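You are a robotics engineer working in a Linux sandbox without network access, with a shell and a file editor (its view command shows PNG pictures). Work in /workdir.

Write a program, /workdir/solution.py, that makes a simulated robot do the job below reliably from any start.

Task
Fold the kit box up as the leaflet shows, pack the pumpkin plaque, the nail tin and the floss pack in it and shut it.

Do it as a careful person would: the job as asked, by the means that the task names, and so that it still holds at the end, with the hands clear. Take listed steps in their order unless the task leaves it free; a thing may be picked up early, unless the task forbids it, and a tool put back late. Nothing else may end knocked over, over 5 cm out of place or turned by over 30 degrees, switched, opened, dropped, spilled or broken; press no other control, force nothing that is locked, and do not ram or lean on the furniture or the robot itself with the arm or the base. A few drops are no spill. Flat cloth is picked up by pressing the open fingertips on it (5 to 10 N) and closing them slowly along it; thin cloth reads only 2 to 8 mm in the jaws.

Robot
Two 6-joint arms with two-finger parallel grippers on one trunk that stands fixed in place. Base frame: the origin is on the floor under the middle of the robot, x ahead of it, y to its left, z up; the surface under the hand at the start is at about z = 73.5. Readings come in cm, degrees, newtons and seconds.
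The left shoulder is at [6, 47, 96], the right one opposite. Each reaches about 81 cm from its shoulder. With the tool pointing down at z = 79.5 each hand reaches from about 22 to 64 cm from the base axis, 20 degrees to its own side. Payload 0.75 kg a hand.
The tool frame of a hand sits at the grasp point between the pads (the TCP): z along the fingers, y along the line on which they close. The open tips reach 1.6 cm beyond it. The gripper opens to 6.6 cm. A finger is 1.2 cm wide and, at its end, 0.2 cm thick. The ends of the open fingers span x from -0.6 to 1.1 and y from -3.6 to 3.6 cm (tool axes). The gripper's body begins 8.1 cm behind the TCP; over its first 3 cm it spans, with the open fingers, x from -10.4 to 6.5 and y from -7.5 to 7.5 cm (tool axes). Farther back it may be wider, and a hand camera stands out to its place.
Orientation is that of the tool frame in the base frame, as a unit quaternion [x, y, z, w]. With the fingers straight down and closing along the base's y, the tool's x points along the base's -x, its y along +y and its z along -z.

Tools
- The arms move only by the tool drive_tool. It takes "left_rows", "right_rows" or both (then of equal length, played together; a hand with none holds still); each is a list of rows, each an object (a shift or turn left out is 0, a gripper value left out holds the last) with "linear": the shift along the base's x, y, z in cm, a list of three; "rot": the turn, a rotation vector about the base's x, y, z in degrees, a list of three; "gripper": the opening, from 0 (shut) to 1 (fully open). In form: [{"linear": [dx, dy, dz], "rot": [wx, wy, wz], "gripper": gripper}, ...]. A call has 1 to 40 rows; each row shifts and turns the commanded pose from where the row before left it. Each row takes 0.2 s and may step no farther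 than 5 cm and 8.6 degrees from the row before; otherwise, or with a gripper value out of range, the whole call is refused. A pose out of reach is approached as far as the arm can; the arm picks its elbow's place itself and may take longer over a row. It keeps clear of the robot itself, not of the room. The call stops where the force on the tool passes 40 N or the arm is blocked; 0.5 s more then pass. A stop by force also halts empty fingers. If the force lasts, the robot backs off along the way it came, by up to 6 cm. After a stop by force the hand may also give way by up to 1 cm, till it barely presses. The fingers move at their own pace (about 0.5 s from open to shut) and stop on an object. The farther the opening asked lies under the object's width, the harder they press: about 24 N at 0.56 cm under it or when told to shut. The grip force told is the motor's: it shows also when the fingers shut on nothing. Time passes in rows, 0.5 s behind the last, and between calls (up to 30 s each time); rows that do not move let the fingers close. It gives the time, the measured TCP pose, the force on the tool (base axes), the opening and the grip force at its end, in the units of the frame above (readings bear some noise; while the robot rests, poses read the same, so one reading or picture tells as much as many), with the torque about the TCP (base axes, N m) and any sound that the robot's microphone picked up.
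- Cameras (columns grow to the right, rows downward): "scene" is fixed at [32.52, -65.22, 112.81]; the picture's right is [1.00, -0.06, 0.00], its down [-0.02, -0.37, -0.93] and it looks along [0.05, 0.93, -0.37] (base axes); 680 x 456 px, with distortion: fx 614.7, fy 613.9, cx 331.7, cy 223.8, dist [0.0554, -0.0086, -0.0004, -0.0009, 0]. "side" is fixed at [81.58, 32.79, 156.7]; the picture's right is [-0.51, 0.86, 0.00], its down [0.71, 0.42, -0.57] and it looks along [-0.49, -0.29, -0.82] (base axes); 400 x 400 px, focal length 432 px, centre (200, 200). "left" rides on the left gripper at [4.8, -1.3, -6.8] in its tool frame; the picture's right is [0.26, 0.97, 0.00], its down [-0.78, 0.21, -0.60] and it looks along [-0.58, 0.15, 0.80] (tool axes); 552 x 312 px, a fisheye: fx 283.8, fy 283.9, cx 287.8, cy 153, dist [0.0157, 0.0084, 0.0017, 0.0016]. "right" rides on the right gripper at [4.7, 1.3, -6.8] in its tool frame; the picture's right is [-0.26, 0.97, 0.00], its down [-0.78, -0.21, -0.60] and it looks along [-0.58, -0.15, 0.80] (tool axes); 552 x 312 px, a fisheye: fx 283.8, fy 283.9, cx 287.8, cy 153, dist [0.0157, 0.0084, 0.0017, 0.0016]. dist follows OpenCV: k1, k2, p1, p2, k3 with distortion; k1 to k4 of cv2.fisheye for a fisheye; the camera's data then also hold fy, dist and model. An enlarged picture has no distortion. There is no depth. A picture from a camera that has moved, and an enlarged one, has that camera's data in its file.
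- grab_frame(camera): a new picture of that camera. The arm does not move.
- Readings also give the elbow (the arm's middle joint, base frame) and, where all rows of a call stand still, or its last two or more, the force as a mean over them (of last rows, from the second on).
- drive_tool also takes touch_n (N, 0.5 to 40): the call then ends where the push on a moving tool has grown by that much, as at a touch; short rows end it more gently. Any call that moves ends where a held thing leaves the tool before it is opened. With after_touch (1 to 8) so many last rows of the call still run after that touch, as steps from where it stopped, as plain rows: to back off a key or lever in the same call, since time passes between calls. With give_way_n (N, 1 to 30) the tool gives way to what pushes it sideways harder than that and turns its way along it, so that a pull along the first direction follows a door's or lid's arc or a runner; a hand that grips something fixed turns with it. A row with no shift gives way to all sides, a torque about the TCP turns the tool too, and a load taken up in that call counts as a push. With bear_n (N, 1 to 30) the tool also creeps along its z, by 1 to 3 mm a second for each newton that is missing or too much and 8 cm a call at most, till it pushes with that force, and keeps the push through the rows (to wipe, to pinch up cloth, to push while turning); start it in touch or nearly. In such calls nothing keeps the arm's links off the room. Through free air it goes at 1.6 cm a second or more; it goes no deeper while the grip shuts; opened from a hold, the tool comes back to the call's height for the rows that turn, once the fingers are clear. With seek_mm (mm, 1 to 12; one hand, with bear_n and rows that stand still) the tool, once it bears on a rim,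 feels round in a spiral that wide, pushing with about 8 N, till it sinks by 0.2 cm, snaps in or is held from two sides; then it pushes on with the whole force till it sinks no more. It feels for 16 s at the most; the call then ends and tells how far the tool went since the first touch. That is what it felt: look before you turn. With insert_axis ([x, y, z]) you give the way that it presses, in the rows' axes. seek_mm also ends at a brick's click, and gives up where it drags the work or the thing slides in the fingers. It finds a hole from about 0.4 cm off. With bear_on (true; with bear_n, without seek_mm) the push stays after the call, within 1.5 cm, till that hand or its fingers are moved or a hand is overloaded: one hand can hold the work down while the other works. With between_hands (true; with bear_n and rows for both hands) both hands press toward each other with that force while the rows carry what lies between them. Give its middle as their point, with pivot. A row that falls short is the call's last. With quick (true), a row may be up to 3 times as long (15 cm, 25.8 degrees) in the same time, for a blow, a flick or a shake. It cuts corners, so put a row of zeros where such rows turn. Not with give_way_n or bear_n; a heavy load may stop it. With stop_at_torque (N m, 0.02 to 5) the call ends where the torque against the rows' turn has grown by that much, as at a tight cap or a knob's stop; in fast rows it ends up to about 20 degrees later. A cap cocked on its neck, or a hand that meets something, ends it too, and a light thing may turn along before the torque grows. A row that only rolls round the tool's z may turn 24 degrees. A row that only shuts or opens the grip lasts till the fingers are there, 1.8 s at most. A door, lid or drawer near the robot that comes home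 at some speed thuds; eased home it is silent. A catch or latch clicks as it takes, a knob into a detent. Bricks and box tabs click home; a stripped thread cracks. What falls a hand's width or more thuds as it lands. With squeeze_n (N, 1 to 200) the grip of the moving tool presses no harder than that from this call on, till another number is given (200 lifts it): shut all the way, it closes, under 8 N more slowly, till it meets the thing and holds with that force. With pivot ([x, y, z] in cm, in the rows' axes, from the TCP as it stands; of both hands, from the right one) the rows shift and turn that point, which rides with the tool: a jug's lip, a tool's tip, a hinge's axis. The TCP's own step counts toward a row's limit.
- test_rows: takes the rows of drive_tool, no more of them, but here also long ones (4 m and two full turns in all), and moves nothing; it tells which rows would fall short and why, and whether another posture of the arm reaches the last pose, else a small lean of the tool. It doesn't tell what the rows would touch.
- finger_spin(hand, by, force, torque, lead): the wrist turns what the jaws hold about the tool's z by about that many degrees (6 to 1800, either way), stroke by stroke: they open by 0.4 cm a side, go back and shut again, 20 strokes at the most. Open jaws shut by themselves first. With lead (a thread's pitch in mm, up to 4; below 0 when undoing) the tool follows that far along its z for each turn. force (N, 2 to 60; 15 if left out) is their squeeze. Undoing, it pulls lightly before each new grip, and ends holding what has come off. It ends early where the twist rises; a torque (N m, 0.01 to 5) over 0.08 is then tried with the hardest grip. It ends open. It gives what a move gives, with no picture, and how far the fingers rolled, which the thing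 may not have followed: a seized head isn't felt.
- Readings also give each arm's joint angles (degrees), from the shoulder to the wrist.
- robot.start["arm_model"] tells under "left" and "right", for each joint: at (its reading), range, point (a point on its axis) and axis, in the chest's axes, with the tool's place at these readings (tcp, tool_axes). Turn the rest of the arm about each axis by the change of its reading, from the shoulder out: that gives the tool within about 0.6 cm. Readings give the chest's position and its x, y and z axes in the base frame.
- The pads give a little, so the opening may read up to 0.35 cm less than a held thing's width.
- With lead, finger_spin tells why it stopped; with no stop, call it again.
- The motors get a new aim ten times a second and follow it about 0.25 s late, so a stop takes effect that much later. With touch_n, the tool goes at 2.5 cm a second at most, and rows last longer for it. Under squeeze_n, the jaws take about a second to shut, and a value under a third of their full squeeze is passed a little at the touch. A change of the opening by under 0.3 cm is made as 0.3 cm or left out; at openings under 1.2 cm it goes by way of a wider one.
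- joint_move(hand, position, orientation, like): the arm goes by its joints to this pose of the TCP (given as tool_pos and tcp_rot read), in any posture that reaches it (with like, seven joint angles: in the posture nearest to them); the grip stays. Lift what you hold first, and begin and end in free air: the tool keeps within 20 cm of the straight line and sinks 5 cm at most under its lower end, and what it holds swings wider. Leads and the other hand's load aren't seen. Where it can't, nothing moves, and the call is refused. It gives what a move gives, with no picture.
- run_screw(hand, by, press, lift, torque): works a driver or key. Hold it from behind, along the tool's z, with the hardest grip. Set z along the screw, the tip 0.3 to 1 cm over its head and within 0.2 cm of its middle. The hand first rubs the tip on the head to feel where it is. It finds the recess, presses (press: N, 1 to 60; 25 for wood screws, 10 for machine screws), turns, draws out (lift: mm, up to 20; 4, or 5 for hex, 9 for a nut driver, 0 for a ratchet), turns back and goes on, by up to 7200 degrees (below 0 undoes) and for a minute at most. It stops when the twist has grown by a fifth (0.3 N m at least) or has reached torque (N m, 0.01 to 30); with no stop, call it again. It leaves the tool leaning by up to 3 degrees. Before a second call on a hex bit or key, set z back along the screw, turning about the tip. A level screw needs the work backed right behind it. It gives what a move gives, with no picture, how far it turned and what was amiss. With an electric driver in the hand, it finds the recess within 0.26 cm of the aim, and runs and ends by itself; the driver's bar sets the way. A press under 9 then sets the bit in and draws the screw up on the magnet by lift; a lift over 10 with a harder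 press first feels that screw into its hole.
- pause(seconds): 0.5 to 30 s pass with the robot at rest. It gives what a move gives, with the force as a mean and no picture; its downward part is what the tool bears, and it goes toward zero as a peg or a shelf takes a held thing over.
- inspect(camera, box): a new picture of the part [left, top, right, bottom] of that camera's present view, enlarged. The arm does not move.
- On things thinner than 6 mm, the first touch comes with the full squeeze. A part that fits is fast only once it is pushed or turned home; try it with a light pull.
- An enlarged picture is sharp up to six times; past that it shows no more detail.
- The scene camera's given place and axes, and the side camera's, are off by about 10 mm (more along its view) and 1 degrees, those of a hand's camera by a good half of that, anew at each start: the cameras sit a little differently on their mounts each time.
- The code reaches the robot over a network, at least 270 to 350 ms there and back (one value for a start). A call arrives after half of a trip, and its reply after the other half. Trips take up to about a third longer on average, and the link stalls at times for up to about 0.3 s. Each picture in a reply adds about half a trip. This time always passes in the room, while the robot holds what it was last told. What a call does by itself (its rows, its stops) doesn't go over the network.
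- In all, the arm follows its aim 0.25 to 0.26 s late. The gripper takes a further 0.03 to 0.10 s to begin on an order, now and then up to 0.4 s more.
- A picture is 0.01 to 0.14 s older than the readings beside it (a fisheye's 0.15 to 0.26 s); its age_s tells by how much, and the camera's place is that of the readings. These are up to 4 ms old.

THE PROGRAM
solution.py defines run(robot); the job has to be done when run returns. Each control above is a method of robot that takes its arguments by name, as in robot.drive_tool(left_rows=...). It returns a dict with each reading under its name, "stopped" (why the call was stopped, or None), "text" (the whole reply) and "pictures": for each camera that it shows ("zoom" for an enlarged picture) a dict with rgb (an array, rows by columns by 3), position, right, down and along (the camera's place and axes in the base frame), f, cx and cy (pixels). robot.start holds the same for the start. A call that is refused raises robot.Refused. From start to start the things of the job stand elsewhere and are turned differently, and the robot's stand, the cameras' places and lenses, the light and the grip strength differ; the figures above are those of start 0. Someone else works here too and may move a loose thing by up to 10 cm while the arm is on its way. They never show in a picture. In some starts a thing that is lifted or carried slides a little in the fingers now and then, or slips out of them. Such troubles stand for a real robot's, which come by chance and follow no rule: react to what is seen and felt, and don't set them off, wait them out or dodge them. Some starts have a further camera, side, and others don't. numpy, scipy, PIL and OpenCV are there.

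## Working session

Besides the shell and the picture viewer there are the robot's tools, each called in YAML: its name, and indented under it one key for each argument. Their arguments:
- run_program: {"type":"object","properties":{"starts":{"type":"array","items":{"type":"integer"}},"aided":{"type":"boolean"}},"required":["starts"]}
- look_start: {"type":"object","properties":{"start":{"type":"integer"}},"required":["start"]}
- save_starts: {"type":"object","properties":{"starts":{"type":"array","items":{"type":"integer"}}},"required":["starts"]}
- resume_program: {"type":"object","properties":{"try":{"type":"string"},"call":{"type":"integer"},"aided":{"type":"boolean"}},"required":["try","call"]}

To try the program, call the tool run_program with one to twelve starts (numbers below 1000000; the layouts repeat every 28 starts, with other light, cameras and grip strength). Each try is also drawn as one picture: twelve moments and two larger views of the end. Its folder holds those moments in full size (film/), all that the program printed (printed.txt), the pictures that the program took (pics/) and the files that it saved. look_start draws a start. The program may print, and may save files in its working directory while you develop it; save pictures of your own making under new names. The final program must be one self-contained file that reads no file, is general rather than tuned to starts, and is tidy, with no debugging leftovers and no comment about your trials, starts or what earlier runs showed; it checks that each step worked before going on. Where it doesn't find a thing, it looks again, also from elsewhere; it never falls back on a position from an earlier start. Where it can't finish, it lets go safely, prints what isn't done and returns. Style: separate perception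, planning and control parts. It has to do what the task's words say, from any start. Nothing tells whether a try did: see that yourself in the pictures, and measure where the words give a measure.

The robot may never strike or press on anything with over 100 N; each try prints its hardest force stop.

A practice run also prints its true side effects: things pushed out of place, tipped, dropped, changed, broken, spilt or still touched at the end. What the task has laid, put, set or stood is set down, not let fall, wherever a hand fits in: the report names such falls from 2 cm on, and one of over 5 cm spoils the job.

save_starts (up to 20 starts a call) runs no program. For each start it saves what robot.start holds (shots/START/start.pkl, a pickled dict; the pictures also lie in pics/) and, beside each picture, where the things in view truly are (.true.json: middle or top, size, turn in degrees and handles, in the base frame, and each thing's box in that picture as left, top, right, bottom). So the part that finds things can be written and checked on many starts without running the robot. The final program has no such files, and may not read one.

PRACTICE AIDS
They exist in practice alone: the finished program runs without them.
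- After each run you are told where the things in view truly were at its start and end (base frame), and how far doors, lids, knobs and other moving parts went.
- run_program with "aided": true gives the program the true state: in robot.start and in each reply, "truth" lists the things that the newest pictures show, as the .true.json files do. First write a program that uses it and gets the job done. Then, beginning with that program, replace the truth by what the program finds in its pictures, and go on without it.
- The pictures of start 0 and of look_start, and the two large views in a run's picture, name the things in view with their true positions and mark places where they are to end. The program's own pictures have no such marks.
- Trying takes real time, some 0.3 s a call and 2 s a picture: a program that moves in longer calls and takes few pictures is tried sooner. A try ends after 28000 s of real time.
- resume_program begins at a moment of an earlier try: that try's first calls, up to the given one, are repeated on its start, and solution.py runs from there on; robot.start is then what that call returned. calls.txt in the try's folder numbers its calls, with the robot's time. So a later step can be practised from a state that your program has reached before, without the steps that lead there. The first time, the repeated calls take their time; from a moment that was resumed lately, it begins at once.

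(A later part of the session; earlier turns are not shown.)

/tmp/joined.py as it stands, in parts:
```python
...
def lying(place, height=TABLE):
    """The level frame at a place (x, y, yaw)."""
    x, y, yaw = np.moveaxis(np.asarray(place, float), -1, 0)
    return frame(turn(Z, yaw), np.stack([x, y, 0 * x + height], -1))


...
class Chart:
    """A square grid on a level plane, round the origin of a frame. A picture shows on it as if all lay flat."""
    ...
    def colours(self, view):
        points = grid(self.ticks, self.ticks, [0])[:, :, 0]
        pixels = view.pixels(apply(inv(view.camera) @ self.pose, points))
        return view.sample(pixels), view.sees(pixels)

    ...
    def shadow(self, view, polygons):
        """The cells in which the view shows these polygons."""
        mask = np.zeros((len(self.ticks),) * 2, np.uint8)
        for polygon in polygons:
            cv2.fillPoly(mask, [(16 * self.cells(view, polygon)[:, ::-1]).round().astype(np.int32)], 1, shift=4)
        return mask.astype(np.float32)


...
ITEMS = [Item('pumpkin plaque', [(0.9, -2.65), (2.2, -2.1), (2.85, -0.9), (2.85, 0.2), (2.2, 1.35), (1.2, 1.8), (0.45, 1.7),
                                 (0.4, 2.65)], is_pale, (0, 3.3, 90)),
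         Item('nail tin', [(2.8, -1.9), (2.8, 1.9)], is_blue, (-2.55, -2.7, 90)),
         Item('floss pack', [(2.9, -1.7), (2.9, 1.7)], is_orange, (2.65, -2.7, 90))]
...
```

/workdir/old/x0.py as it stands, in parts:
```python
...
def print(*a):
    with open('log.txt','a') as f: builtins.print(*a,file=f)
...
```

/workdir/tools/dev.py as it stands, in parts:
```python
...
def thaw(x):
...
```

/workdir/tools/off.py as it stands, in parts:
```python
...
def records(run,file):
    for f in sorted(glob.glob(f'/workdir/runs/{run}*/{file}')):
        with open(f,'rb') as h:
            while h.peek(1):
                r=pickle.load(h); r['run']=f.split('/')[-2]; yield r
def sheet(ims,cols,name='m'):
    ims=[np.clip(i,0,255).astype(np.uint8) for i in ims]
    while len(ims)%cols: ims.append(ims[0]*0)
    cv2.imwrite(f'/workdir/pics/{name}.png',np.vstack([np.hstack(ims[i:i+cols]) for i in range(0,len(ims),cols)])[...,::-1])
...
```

resume_program:
  try: "085_start10"
  call: 818
  aided: true

```text
start 10: the program ran to its end; ended at 2475 s after 91 calls; force stops 0; side effects: none; picture: runs/089_start10/film.png
truly, at the start (base frame, cm): kit box middle [32.1, 24.4, 73.6], turned 9.0 degrees; pumpkin plaque middle [46.7, -0.9, 74.3], turned 80.0 degrees; kit box inside top [32.1, 24.6, 73.8], turned 9.0 degrees; nail tin middle [21.8, -2.1, 74.3], turned 7.0 degrees; floss pack middle [31.1, -0.2, 74.3], turned -157.0 degrees; string pin middle [26.8, -8.6, 75.9], turned -90.0 degrees; string pin middle [30.8, -8.6, 75.9], turned -90.0 degrees; string pin middle [34.8, -8.6, 75.9], turned -90.0 degrees; string pin middle [26.8, -13.4, 75.9], turned -90.0 degrees; string pin middle [30.8, -13.4, 75.9], turned -90.0 degrees; string pin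 middle [38.8, -8.6, 75.9], turned -90.0 degrees; string pin middle [34.8, -13.4, 75.9], turned -90.0 degrees; string pin middle [38.8, -13.4, 75.9], turned -90.0 degrees; string pin middle [42.8, -8.6, 75.9], turned -90.0 degrees; pin holder middle [34.8, -11.0, 74.5], turned -90.0 degrees; kit box back wall middle [30.6, 34.6, 73.6], turned to -0.0 degrees (shut 90.0, open 0.0)
truly, at the end (base frame, cm): kit box middle [38.7, 14.6, 73.6], turned 1.0 degrees; pumpkin plaque middle [38.6, 18.3, 74.6], turned 90.0 degrees; kit box inside top [38.7, 14.8, 73.8], turned 1.0 degrees; nail tin middle [36.2, 12.6, 74.6], turned 88.0 degrees; floss pack middle [41.2, 12.3, 74.6], turned 92.0 degrees; stem cutout middle [30.5, -46.4, 74.1], turned -20.0 degrees; leaf cutout middle [40.8, -47.0, 74.1], turned 70.0 degrees; kit box left back ear middle [33.9, 21.9, 76.3], turned to 89.6 degrees (shut 90.0, open 0.0); string-art panel middle [36.8, -29.0, 74.9], turned -90.0 degrees; kit box back wall middle [38.5, 22.4, 76.3], turned to 87.6 degrees (shut 90.0, open 0.0); kit box right back ear middle [43.3, 22.1, 76.3], turned to 89.5 degrees (shut 90.0, open 0.0); kit box lid middle [38.7, 15.3, 78.9], turned to 92.6 degrees (shut 90.0, open 0.0); kit box left lid wing middle [31.6, 14.9, 76.9], turned to 93.2 degrees (shut 90.0, open 0.0); kit box left side middle [31.1, 14.5, 76.3], turned to 90.3 degrees (shut 90.0, open 0.0); string pin middle [26.8, -13.4, 75.9], turned -90.0 degrees; string pin middle [30.8, -13.4, 75.9], turned -90.0 degrees
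truly, parts that move: kit box back wall turns from 90 (shut) to 0 (open) degrees: -0 at the start, -0.8 to 90.6 on the way, 87.6 at the end; kit box wall top turns from 90 (shut) to 0 (open) degrees: 93.6 at the start, 93.5 to 94.3 on the way, 93.9 at the end; kit box inner wall turns from 90 (shut) to 0 (open) degrees: 85.7 at the start, 85.1 to 85.7 on the way, 85.3 at the end; kit box front wall turns from 90 (shut) to 0 (open) degrees: 89.5 at the start, 89.5 to 90.5 on the way, 89.5 at the end; kit box left side turns from 90 (shut) to 0 (open) degrees: 90.5 at the start, 90.3 to 90.5 on the way, 90.3 at the end; kit box right side turns from 90 (shut) to 0 (open) degrees: 89.6 at the start, 89.6 to 89.8 on the way, 89.8 at the end; kit box left back ear turns from 90 (shut) to 0 (open) degrees: 91.7 at the start, 89.4 to 93.1 on the way, 89.6 at the end; kit box right back ear turns from 90 (shut) to 0 (open) degrees: 96.7 at the start, 89.4 to 96.7 on the way, 89.5 at the end
```

```bash
cd /workdir && cut -c1-170 runs/089_start10/log.txt; echo; cut -c1-170 runs/088_start11/log.txt | head -70
```

```text
820 left lw=74/77 ^77 e [-0.1 0.1 0.2] 0.77/266/33
830 press21 m3.8 lw=98/98 ^172 e [0.0 -0.0 1.0] 0.93/217/22
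832 left rw=86/88 ^88 e [-0.0 -0.2 1.2] 0.78/250/36
832 place [47.7 24.3 -2.5] -> [47.7 24.3 53.5] -4.8 -> 0.6 0.7
839 lead10 m1.8 e [-0.1 0.0 1.0] 0.76/245/99
839 place [47.6 24.4 53.3] -> [47.6 24.4 53.3] 0.5 -> 0.5 0.6
849 press19 m0.5 rw=94/97 ^171 e [0.0 -0.0 0.8] 0.83/242/13
851 left fl=61/64 ^64 e [-0.0 0.1 0.8] 0.83/263/20
851 haul floss pack left 1.0 w 3.4 lean 0.0 [32.3 1.1 25.0] -> [51.9 25.0 -36.9]
853 left e [-0.0 -0.0 0.4] 0.67/281/99
855 find floss pack [0.3 -0.0 -2.3] 0.4
855 TRACE
856    l [-0.4 0.2 2.7] F -1 1 1 | w5.2 | [0.0 0.0 0.0]
857    l [-0.1 0.2 0.3] F -0 -0 1 | w5.2 | [0.0 0.0 0.0]
858    l [-0.2 0.1 0.2] F 0 0 3 | w3.3 | [0.0 0.1 -1.0]
859    l [0.1 -0.0 6.4] F 0 -7 -2 | w3.3 | [-20.2 -8.1 -144.0]
860    l [0.1 0.0 6.8] F -5 -1 -2 | w3.3 | [-27.8 -13.4 -60.0]
861    l [0.1 0.0 3.0] F -1 -1 1 | w3.3 | [-27.6 -13.6 -60.0]
862    l [0.1 0.0 0.7] F 6 1 8 | w3.3 | [-27.6 -13.7 -60.0]
863    l [0.1 0.0 0.4] F 3 1 2 | w4.2 | [-27.6 -13.7 -60.0]
864    l [-0.2 -0.2 7.1] F -0 -1 -3 | w4.2 | [-27.6 -13.7 -60.0]
866 find floss pack [-0.0 0.0 -0.3] 0.4
868 left lw=93/98 ^98 e [-0.1 0.1 0.9] 0.92/189/18
870 left rw=97/97 ^171 e [-0.1 0.0 1.1] 0.83/177/36
872 left fl=62/64 ^64 e [-0.1 0.1 0.8] 0.76/428/17
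872 place [48.2 24.4 53.1] -> [39.2 16.4 5.1] -11.5 -> 3.7 
879 lead9 m6.0 e [0.1 0.3 0.2] 0.76/290/99
882 right e [0.1 0.2 0.5] 0.85/404/99
885 left e [0.2 -0.0 0.6] 0.76/372/99
885 TRACE back lid flap left wing right wing left back ear right back ear m3.8 m3.6 m3.7
888    r [0.2 1.7 4.9] F 4 3 18 | 0 ? ? ? ? 92 97  | [0.0 0.0 -0.0]
890    l [-7.1 29.2 2.4] F 1 1 2 | 0 -0 64 98 97 ? 97  | [0.0 0.0 -0.0]
891    l [-7.1 29.2 2.3] F 1 1 3 | -0 0 64 93 97 ? 97  | [0.0 0.0 -0.0]
892    l [-6.9 13.2 14.0] F -4 5 0 | 86 4 64 94 97 92 ?  | [0.1 -0.0 -0.0]
893    l [-7.0 21.1 13.0] F 2 -2 -1 | 56 0 64 93 97 92 ?  | [0.1 -0.1 -0.0]
894    l [-6.5 19.4 19.9] F -0 0 -2 | ? ? 64 93 ? 92 97  | [0.1 -0.1 -0.0]
896    l [0.1 31.7 6.0] F 1 1 1 | ? -2 64 93 97 92 97  | [0.5 -0.4 -1.0]
897    l [-0.1 13.2 6.5] F -2 4 4 | 91 54 64 93 97 93 97  | [0.5 -0.4 -1.0]
898    r [0.3 -2.9 8.8] F 4 3 -3 | 91 54 64 93 97 93 97  | [0.5 -0.4 -1.0]
899    r [0.6 2.0 9.5] F -0 -7 -3 | 91 50 114 93 97 93 97  | [0.4 -0.8 -3.0]
900    l [-0.1 13.0 4.7] F -2 -1 10 | 86 78 138 93 96 89 89  | [0.4 -0.5 -3.0]
900    r [-0.9 2.5 6.3] F 1 -2 -0 | 86 78 138 93 96 89 89  | [0.4 -0.5 -3.0]
901    r [0.5 1.5 9.3] F -4 -4 1 | 87 82 93 93 96 89 89  | [0.4 -0.3 -3.0]
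902    l [-0.2 13.1 4.0] F -1 -0 3 | 87 86 92 93 96 90 89  | [0.4 -0.3 -3.0]
903    r [0.3 1.4 4.9] F 2 2 6 | 89 93 87 93 96 90 90  | [0.4 -0.3 -3.0]
904    l [-0.1 13.0 10.1] F 0 -0 -3 | 89 93 87 93 96 90 90  | [0.4 -0.3 -3.0]
905    r [0.3 -5.8 12.1] F 5 4 -2 | 88 93 87 93 96 90 90  | [0.4 -0.3 -3.0]
908 left ba=80/88 li=98/93 ^93 e [0.2 -0.6 0.6] 0.83/311/61 OFF rbe98/90 lbe98/90 fl62/87
908 DONE 350s

429 left ls=80/82 ^82 e [0.0 -0.0 -0.7] 0.87/307/35
431 left rs=81/82 ^82 e [-0.0 0.2 -0.5] 0.89/328/41
433 left in=27/30 ^30 e [0.2 0.0 -0.5] 0.91/395/46
435 left ls=81/82 lfe=95/94 ^94 e [0.0 0.2 -0.7] 0.90/257/11
437 left ls=81/82 lbe=78/76 ^76 e [-0.1 0.2 -0.6] 0.91/230/8
439 left rs=81/82 rfe=90/91 ^91 e [-0.0 0.1 -0.6] 0.86/248/13
441 left rs=80/82 rbe=80/78 ^78 e [-0.1 0.1 -0.8] 0.91/253/15
441 place [36.4 15.9 21.8] -> [40.9 17.9 5.8] -0.8 -> 2.2 
448 lead6 m2.6 e [0.1 0.2 -0.6] 0.93/365/99
451 right e [0.0 -0.2 -0.7] 0.86/237/99
454 left e [-0.1 0.2 -0.9] 0.88/328/99
454 TRACE front top inner m2.0
456    l [0.0 7.9 1.9] F 1 -1 2 | 0 0 30  | [0.0 0.0 -0.0]
457    l [-0.1 8.1 0.3] F 3 -2 11 | 0 0 30  | [0.0 0.0 -0.0]
458    l [-0.1 8.1 0.2] F 3 -1 19 | 0 0 30  | [0.0 0.0 -0.0]
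460    r [0.1 -11.8 1.6] F -1 -1 1 | 0 0 30  | [0.0 0.0 -0.0]
461    r [-0.4 -1.5 7.0] F -4 -6 2 | 57 8 48  | [0.7 1.1 4.0]
462    r [-0.0 -9.0 11.1] F -0 1 -1 | 25 1 31  | [0.7 1.1 4.0]
463    l [0.1 8.1 7.1] F -1 1 -2 | 25 1 31  | [0.7 1.0 3.0]
468 left fr=24/25 in=29/31 ^48 e [-0.0 0.2 0.4] 0.59/169/36 0.83/500/52
468 place [41.4 19.1 9.9] -> [38.4 15.1 1.9] 0.3 -> 2.3 
475 lead5 m3.4 e [-0.0 0.0 -0.7] 0.81/225/99
478 right e [0.0 -0.1 -0.4] 0.92/306/99
481 left e [0.1 0.1 -0.5] 0.90/341/99
481 TRACE front top inner left side right side left front ear right front ear m2.4
483    l [-0.1 8.0 1.8] F 1 -1 1 | 25 1 31 80 82 94 91  | [0.0 0.0 0.0]
484    l [-0.1 8.2 0.3] F 2 -2 11 | 25 1 31 80 82 94 91  | [0.0 0.0 0.0]
485    l [-0.1 8.2 0.3] F 3 -0 23 | 25 1 31 80 82 94 91  | [-0.1 0.0 0.0]
487    r [0.1 -9.1 2.4] F -3 -3 1 | 25 1 31 80 82 94 91  | [-0.1 0.0 0.0]
488    r [-0.9 2.5 5.6] F 5 2 15 | 90 13 86 80 82 94 91  | [-0.1 0.0 0.0]
489    l [-0.2 5.3 7.5] F -2 2 0 | 90 13 86 80 82 94 91  | [-0.1 0.0 0.0]
490    l [0.0 4.6 4.9] F -4 3 5 | 90 10 96 81 82 93 91  | [-0.1 0.0 0.0]
491    r [-0.9 2.5 5.7] F 3 2 16 | 90 10 97 81 82 93 91  | [-0.1 0.0 0.0]
492    l [0.0 4.1 3.8] F -1 3 5 | 90 12 108 82 82 90 90  | [-0.1 0.0 0.0]
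493    r [-0.9 2.4 5.6] F 3 1 19 | 90 13 108 82 82 90 90  | [-0.1 0.0 0.0]
494    l [0.0 3.5 3.0] F -5 16 13 | 89 20 111 83 83 89 89  | [-0.0 -0.1 0.0]
495    r [-0.9 2.4 5.5] F 2 -0 18 | 89 26 111 84 84 90 90  | [-0.0 -0.1 0.0]
496    l [-0.0 2.9 2.3] F -5 14 9 | 89 31 112 85 85 89 89  | [-0.0 -0.2 0.0]
497    r [-0.9 2.3 5.5] F 0 -2 19 | 89 35 112 86 86 90 90  | [-0.0 -0.3 0.0]
498    l [-0.0 2.3 1.9] F -3 11 5 | 89 40 114 86 86 90 90  | [-0.0 -0.3 0.0]
499    r [-0.9 2.4 5.4] F -3 -5 20 | 89 46 114 87 87 90 90  | [-0.1 -0.4 0.0]
500    l [-0.5 1.2 1.9] F -1 7 3 | 90 54 116 87 87 90 90  | [-0.1 -0.4 0.0]
501    r [-0.9 2.6 5.3] F 3 1 17 | 90 69 111 88 88 90 90  | [-0.0 -0.4 0.0]
502 SOUND click, click
502    l [-0.9 0.6 1.7] F -2 9 2 | 90 80 100 89 89 90 90  | [-0.0 -0.4 0.0]
503    l [0.2 3.9 2.9] F 3 -3 -3 | 90 80 99 89 89 90 90  | [-0.0 -0.5 0.0]
504    r [-0.9 2.6 5.1] F 4 4 24 | 90 82 97 89 89 90 90  | [-0.0 -0.5 0.0]
505    l [0.0 6.6 9.2] F -0 -0 -1 | 90 84 95 89 89 90 90  | [-0.0 -0.5 0.0]
506    r [-0.0 0.1 10.2] F -1 -2 -1 | 90 85 94 89 89 90 90  | [-0.0 -0.6 0.0]
509 left fr=90/90 ^90 e [0.0 0.1 -0.3] 0.91/297/87
511 left lbe=78/76 ^76 e [0.1 0.1 -0.5] 0.87/242/12
521 press20 m5.6 lbe=97/94 ^171 e [0.0 0.2 -0.3] 0.90/332/13
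523 left rbe=80/78 ^78 e [0.1 0.1 -0.1] 0.88/279/13
535 press20 m2.0 rbe=97/97 ^172 e [0.1 0.2 0.1] 0.84/266/4 0.84/506/13 OFF lbe97/88
535 place [38.1 13.2 1.6] -> [44.1 5.2 17.6] 0.4 -> 2.8 2.0
542 lead7 m4.6 e [0.0 0.1 -0.2] 0.80/240/99 OFF lbe97/88
565 scoop3 m2.8 lw=1/0 ^8 e [-0.0 0.1 -0.7] 0.80/323/5 0.81/561/52 OFF lbe97/88
585 scoop3 m2.9 lw=27/28 ^58 e [-0.0 0.1 0.1] 0.78/325/27 OFF lbe97/88
596 hoist3 m1.7 lw=48/48 ^94 e [-0.1 0.1 0.0] 0.90/363/31 OFF lbe97/88
606 press17 m1.2 lw=64/66 ^126 e [-0.2 0.2 -0.6] 0.91/366/35 OFF lbe97/88
606 place [46.1 4.6 17.0] -> [44.6 4.6 25.0] -0.4 -> 3.5 3.0
613 lead4 m3.6 e [0.0 0.1 -0.4] 0.79/231/99 OFF lbe97/88
623 press22 m3.5 lw=93/90 ^166 e [-0.2 0.1 0.1] 0.87/372/7 OFF lbe97/88
641 STOP stopped in row 5 (left hand): the held thing left the tool; the commanded pose is now the measured one
645 scoop3 m1.3 rw=19/21 ^46 e [-0.1 0.1 0.1] 0.80/186/25 OFF lbe97/88
656 hoist3 m2.8 rw=33/34 ^68 e [-0.1 0.2 -0.0] 0.81/228/26 OFF lbe97/88
666 press19 m3.0 rw=61/62 ^119 e [-0.0 0.1 -0.6] 0.85/294/35 OFF lbe97/88
677 press23 m3.2 rw=87/90 ^163 e [0.0 -0.0 0.0] 0.75/228/19 OFF lw93/74 lbe97/88
687 press19 m3.1 rw=92/95 ^170 e [0.0 -0.0 0.2] 0.75/229/22 OFF lw93/74 lbe97/88
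710 scoop3 m1.3 fl=28/23 ^54 e [0.1 -0.0 -0.1] 0.75/230/17 OFF lw93/74 lbe97/88
```

```bash
cd /workdir && tail -n +71 runs/088_start11/log.txt | cut -c1-190 | grep -v -E "^[0-9]+    [lr] " | head -90
```

```text
718 STOP stopped in row 7 (left hand): the held thing left the tool; the commanded pose is now the measured one
722 hoist3 m2.4 fl=43/44 ^84 e [-0.4 0.1 -0.3] 0.84/259/20 OFF lw93/74 lbe97/88
732 press17 m2.8 fl=61/63 ^122 e [-0.2 0.1 0.3] 0.73/396/12 OFF lw93/74 lbe97/88
732 haul pumpkin plaque right 1.7 w 5.3 lean 15.0 [50.1 -9.2 -50.0] -> [30.0 -4.0 -150.0]
735 find pumpkin plaque [-0.5 0.1 48.5] 0.4
735 haul pumpkin plaque right 0.8 w 5.7 lean 15.0 [49.8 -8.9 2.0] -> [28.0 -2.0 0.0]
738 find pumpkin plaque [-0.3 -0.3 2.5] 0.7
738 haul pumpkin plaque right 1.5 w 5.3 lean 15.0 [50.0 -9.2 -44.0] -> [30.0 -4.0 -150.0]
741 find pumpkin plaque [-0.5 -0.5 37.5] 0.4
741 haul pumpkin plaque right 0.7 w 5.7 lean 28.0 [49.7 -9.5 -9.0] -> [26.0 0.0 30.0]
744 find pumpkin plaque [-0.6 -0.5 -35.5] 0.7
744 haul pumpkin plaque right 1.6 w 5.3 lean 15.0 [49.6 -9.5 -82.0] -> [28.0 -4.0 -60.0]
746 find pumpkin plaque [-0.7 -0.4 -31.5] 0.6
746 TRACE
757 find pumpkin plaque [0.1 0.0 -0.5] 0.9
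757 haul pumpkin plaque left 2.4 w 5.3 lean 0.0 [28.2 -3.9 -30.0] -> [42.7 4.1 -63.2]
759 left e [0.1 0.3 -0.2] 0.73/228/99 OFF lw93/74 lbe97/88
761 find pumpkin plaque [0.3 -0.0 1.5] 0.9
761 TRACE
771 find pumpkin plaque [0.3 -0.0 -1.5] 0.8
771 place [44.4 1.4 26.3] -> [39.9 1.4 10.3] -3.7 -> 1.6 
778 lead6 m1.5 e [0.2 0.1 -1.0] 0.79/257/99 OFF lw93/74 lbe97/88
778 haul nail tin right 2.4 w 3.8 lean 0.0 [28.9 -12.5 0.0] -> [38.1 -2.1 100.6]
781 right e [-0.0 -0.2 -0.7] 0.80/301/99
783 find nail tin [-0.4 0.0 -2.5] 0.6
783 TRACE
794 find nail tin [0.0 -0.3 -0.5] 0.4
794 place [39.8 0.7 10.8] -> [41.3 2.7 18.8] -3.7 -> -0.4 
801 lead4 m1.9 e [0.2 0.2 -0.8] 0.84/270/99 OFF lbe97/88
801 place [41.2 2.8 17.8] -> [41.2 2.8 17.8] -0.2 -> -0.2 
801 haul floss pack right -0.3 w 5.8 lean 0.0 [39.2 -9.6 21.0] -> [30.0 -6.0 60.0]
804 find floss pack None 
806 find floss pack [-0.3 0.0 -0.5] 0.4
806 place [41.2 2.8 17.8] -> [41.2 2.8 17.8] -0.2 -> -0.2 
806 haul floss pack right -0.3 w 5.8 lean 0.0 [39.5 -11.3 -173.0] -> [30.0 -6.0 60.0]
808 find floss pack None 
810 find floss pack [-0.3 0.0 1.5] 0.3
810 place [41.2 2.8 17.8] -> [41.2 2.8 17.8] -0.2 -> -0.2 
810 haul floss pack right -0.3 w 5.8 lean 0.0 [39.5 -11.3 9.0] -> [30.0 -6.0 60.0]
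812 find floss pack None 
814 find floss pack [-0.3 0.0 1.5] 0.3
814 place [41.2 2.8 17.8] -> [41.2 2.8 17.8] -0.2 -> -0.2 
814 haul floss pack right -0.3 w 5.8 lean 0.0 [39.5 -11.3 9.0] -> [30.0 -6.0 60.0]
816 find floss pack None 
818 find floss pack [-0.3 0.0 1.5] 0.3
818 place [41.2 2.8 17.8] -> [41.2 2.8 17.8] -0.2 -> -0.2 
818 haul floss pack right -0.3 w 5.8 lean 0.0 [39.5 -11.3 9.0] -> [30.0 -6.0 60.0]
820 find floss pack None 
822 find floss pack [-0.3 0.0 1.5] 0.3
822 place [41.2 2.8 17.8] -> [41.2 2.8 17.8] -0.2 -> -0.2 
822 haul floss pack right -0.3 w 5.8 lean 0.0 [39.5 -11.3 9.0] -> [30.0 -6.0 60.0]
824 find floss pack None 
826 find floss pack [-0.3 0.0 1.5] 0.3
826 place [41.2 2.8 17.8] -> [41.2 2.8 17.8] -0.2 -> -0.2 
826 haul floss pack right -0.3 w 5.8 lean 0.0 [39.5 -11.3 9.0] -> [30.0 -6.0 60.0]
828 find floss pack None 
830 find floss pack [-0.3 0.0 1.5] 0.3
830 place [41.2 2.8 17.8] -> [41.2 2.8 17.8] -0.2 -> -0.2 
830 haul floss pack right -0.3 w 5.8 lean 0.0 [39.5 -11.3 9.0] -> [30.0 -6.0 60.0]
832 find floss pack None 
834 find floss pack [-0.3 -0.1 -0.5] 0.3
834 FAIL Trouble('the floss pack does not get into the box') [('experiment', 2117), ('work', 1980), ('pack', 1937)]
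834 WITHDRAW Trouble('the floss pack does not get into the box')
```

```bash
cd /workdir
ls runs/089_start10 runs/089_start10/film; cat > /tmp/v.py <<'E'
ims=[]
for r in records('088','finds.pkl'):
    if r['n'] in (735,738,741,746,804,806):
        r=thaw(r); v=r['view']; it=[i for i in ITEMS if i.name==r['name']][0]; im=np.clip(v.rgb,0,255).astype(np.uint8).copy()
        im[it.colour(v.rgb)&~v.hidden]=(im[it.colour(v.rgb)&~v.hidden]*.7+np.array([0,76,0])); im[v.hidden]//=2
        cv2.putText(im,str(r['n']),(4,16),0,.6,(255,255,255)); ims.append(cv2.resize(im,None,fx=.8,fy=.8))
sheet(ims,3)
E
tools/py /tmp/v.py
```

```text
runs/089_start10:
calls.txt
film
film.png
finds.pkl
log.txt
pics
printed.txt
solution.py
states.pkl
views.pkl

runs/089_start10/film:
00_2167s.png
01_2167s.png
02_2283s.png
03_2283s.png
04_2283s.png
05_2283s.png
06_2411s.png
07_2411s.png
08_2411s.png
09_2411s.png
10_2475s.png
11_2475s.png
```

View /workdir/pics/m.png

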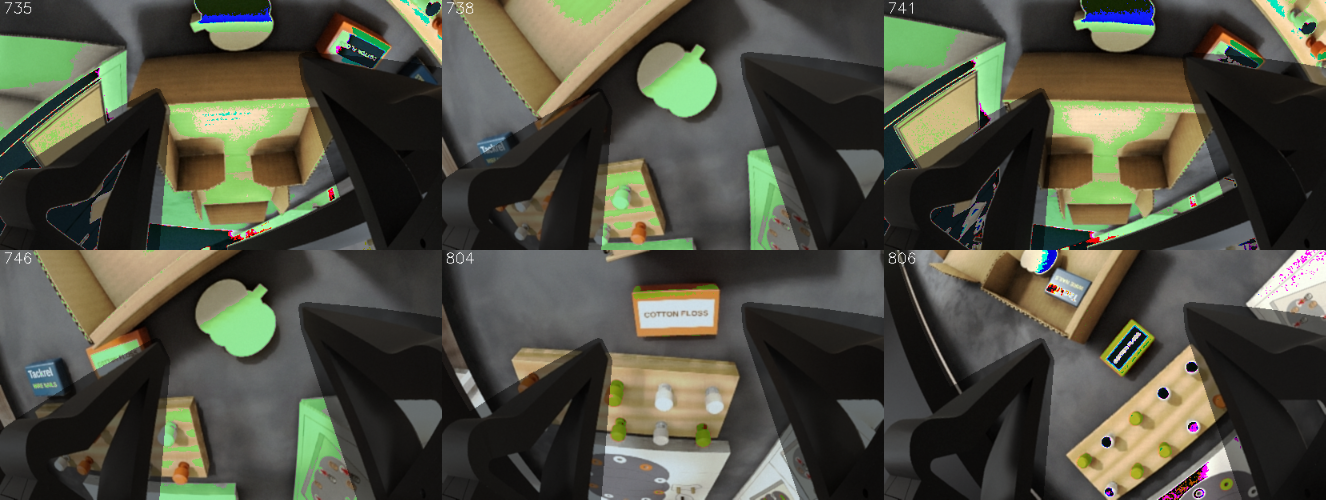

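View /workdir/runs/089_start10/film.png

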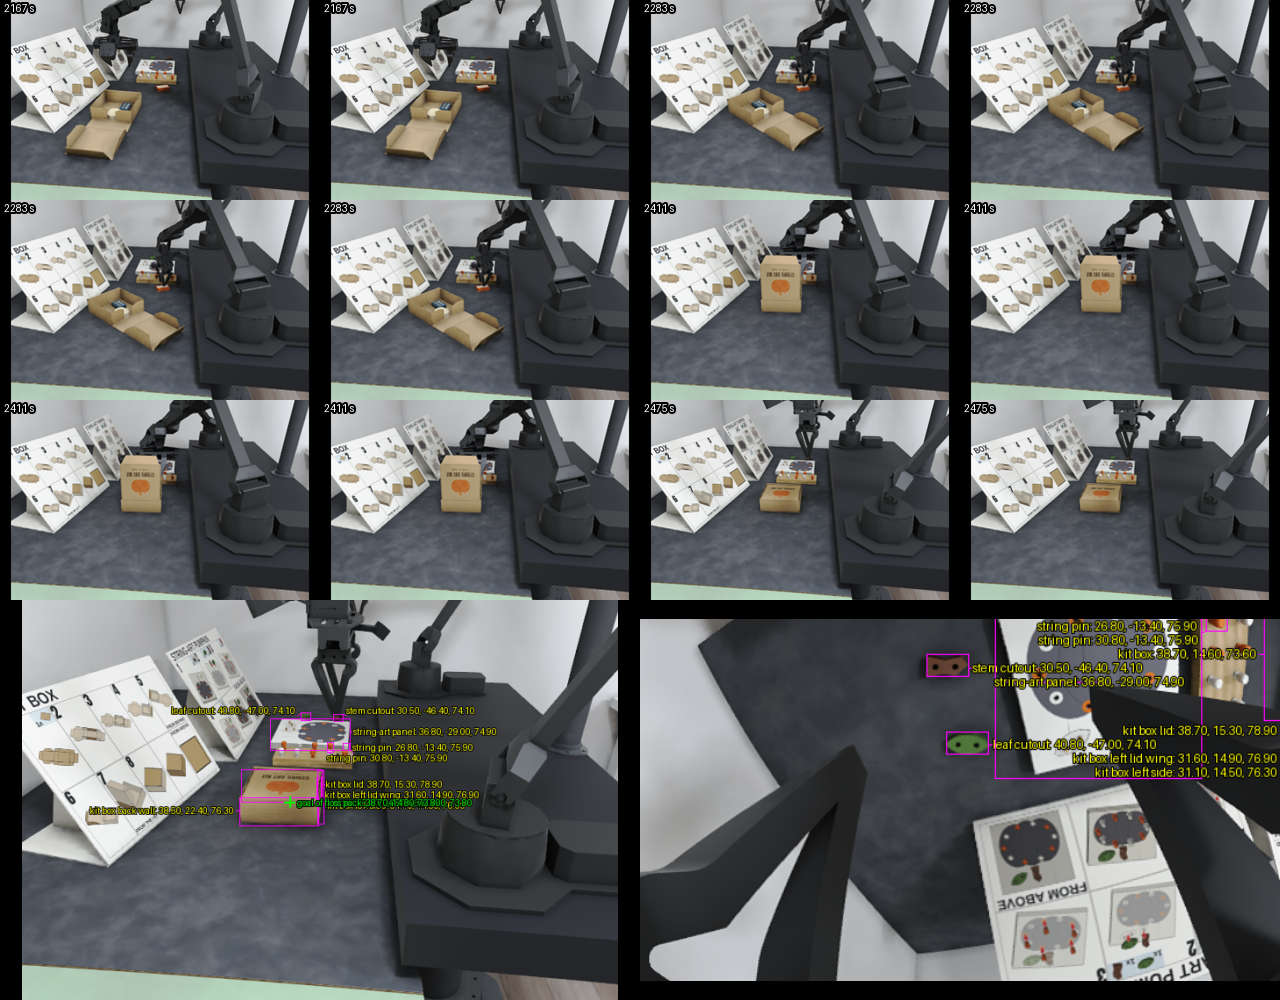

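```bash
cd /workdir && cat > /tmp/v.py <<'E'
def truepose(r,name):
    t=r['truth'][name]; return inv(r['M'])@lying((*t['centre'][:2],t['yaw']),t['centre'][2]+.8)
for r in records('08[589]','finds.pkl'):
    r=thaw(r); v=r['view']; it=[i for i in ITEMS if i.name==r['name']][0]; p=truepose(r,it.name)
    ch=Chart(p,7,.2); rgb,seen=ch.colours(v); sh=ch.shadow(v,[it.top*.85])>0; ring=(cv2.dilate(ch.shadow(v,it.faces),np.ones((15,15)))-cv2.dilate(ch.shadow(v,it.faces),np.ones((7,7))))>0
    c=rgb[sh&seen]; o=rgb[ring&seen]
    if not len(c): continue
    if it.name=='floss pack': c=c[c[:,0]>1.3*c[:,2]]
    c=c[np.argsort(c.sum(1))]; o=o[np.argsort(o.sum(1))]
    f=lambda a,q: a[int(len(a)*(q-.08)):int(len(a)*(q+.08))+1].mean(0).round().astype(int)
    print(r['run'][2:3]+r['run'][9:],r['n'],it.name[:5],f(c,.15),f(c,.8),'ring',f(o,.15),f(o,.8),'%.2f'%it.colour(c).mean())
E
tools/py /tmp/v.py | awk 'NR<=48'
```

```text
510 757 pumpk [93 66  7] [ 79  52 249] ring [72 70 67] [95 93 91] 0.00
510 767 pumpk [ 10 240 197] [243 221 183] ring [72 71 71] [88 87 88] 0.64
510 772 pumpk [ 31  13 247] [ 32  14 248] ring [59 58 57] [131 130 130] 0.00
510 774 pumpk [ 50  30 233] [ 53  33 237] ring [85 85 84] [115 115 114] 0.00
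510 776 pumpk [ 34  11 214] [ 36  14 218] ring [61 60 60] [106 106 105] 0.00
510 780 pumpk [  6 245 230] [  7 246 231] ring [90 91 91] [140 138 135] 0.00
510 791 pumpk [ 54  29 232] [ 62  38 240] ring [74 53 31] [228 196 147] 0.00
510 794 nail  [ 60  79 107] [129 166 181] ring [56 56 59] [114 114 119] 0.54
510 804 nail  [ 67 108 136] [167 180 174] ring [84 85 86] [109 109 111] 0.64
510 808 nail  [45 78 99] [113 125 117] ring [55 54 53] [92 92 92] 0.71
510 818 nail  [ 70 106 135] [163 175 172] ring [82 60 29] [210 178 127] 0.57
52 740 pumpk [33 33  4] [ 31  42 244] ring [87 86 87] [118 117 118] 0.04
52 751 pumpk [ 22  11 228] [ 10 223 217] ring [59 57 56] [99 97 97] 0.00
52 755 pumpk [238  10   6] [239  13  13] ring [95 93 92] [109 108 108] 0.01
52 757 pumpk [226 233 218] [227 236 222] ring [77 73 70] [98 98 98] 0.99
52 759 pumpk [197 188 164] [221 226 202] ring [45 43 42] [96 97 97] 0.99
52 769 pumpk [211 217 190] [212 223 207] ring [68 66 66] [104 105 104] 0.99
52 773 pumpk [214 218 197] [216 222 210] ring [62 61 61] [97 96 96] 0.99
52 783 pumpk [ 20  16 224] [ 20  22 234] ring [74 52 28] [208 187 142] 0.01
52 787 nail  [40 66 86] [ 97 117 117] ring [65 65 64] [99 99 99] 0.76
52 796 nail  [63 82 97] [136 145 127] ring [59 57 55] [81 81 80] 0.61
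52 800 nail  [40 68 92] [114 131 131] ring [62 61 61] [97 97 98] 0.75
52 810 nail  [ 67  98 126] [163 164 154] ring [70 56 42] [190 172 126] 0.64
811 735 pumpk [22 38  7] [178 184 161] ring [26 22 19] [78 59 36] 0.25
811 738 pumpk [143 137 112] [215 230 225] ring [27 24 22] [101 102 103] 0.70
811 741 pumpk [24 36 24] [178 185 163] ring [25 23 20] [74 56 35] 0.25
811 744 pumpk [145 139 112] [220 234 227] ring [27 24 22] [97 98 98] 0.70
811 746 pumpk [138 132 106] [209 221 216] ring [26 23 20] [96 98 97] 0.68
811 757 pumpk [ 25  15 217] [ 37  35 247] ring [67 67 66] [92 93 94] 0.00
811 761 pumpk [223 213 184] [240 246 210] ring [61 60 60] [110 111 112] 0.98
811 771 pumpk [ 22  24 237] [ 26  30 249] ring [82 58 33] [232 202 161] 0.00
811 783 nail  [ 59 102 130] [120 147 145] ring [63 60 55] [103 105 103] 0.78
811 794 nail  [61 81 97] [143 151 131] ring [103  77  48] [162 138  89] 0.51
811 804 floss [204 132  54] [204 142  79] ring [37 33 31] [93 92 92] 0.13
811 806 floss [175 135  41] [242 149  63] ring [30 27 25] [98 97 96] 0.81
811 808 floss [187 116  42] [185 137  90] ring [73 69 67] [89 88 88] 0.33
811 810 floss [132 121  40] [242 153  71] ring [30 27 24] [101  99  99] 0.69
811 812 floss [187 118  44] [187 137  86] ring [74 71 68] [90 90 89] 0.28
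811 814 floss [239 136  50] [242 158  77] ring [28 26 23] [100 100  99] 0.65
811 816 floss [189 116  40] [189 129  71] ring [74 69 67] [90 89 89] 0.43
811 818 floss [230 140  48] [241 158  78] ring [28 25 22] [99 98 97] 0.63
811 820 floss [187 116  41] [187 127  67] ring [74 70 67] [90 89 89] 0.36
811 822 floss [206 127  50] [244 152  67] ring [28 25 22] [99 98 98] 0.84
811 824 floss [189 116  40] [189 132  77] ring [74 69 67] [90 89 89] 0.42
811 826 floss [241 142  51] [242 157  74] ring [29 26 23] [100 100  98] 0.66
811 828 floss [188 115  39] [188 141  95] ring [73 68 67] [90 88 88] 0.37
811 830 floss [179 144  51] [245 156  74] ring [30 27 25] [101 100  99] 0.64
811 832 floss [188 117  40] [189 132  73] ring [74 70 67] [90 89 88] 0.34
```

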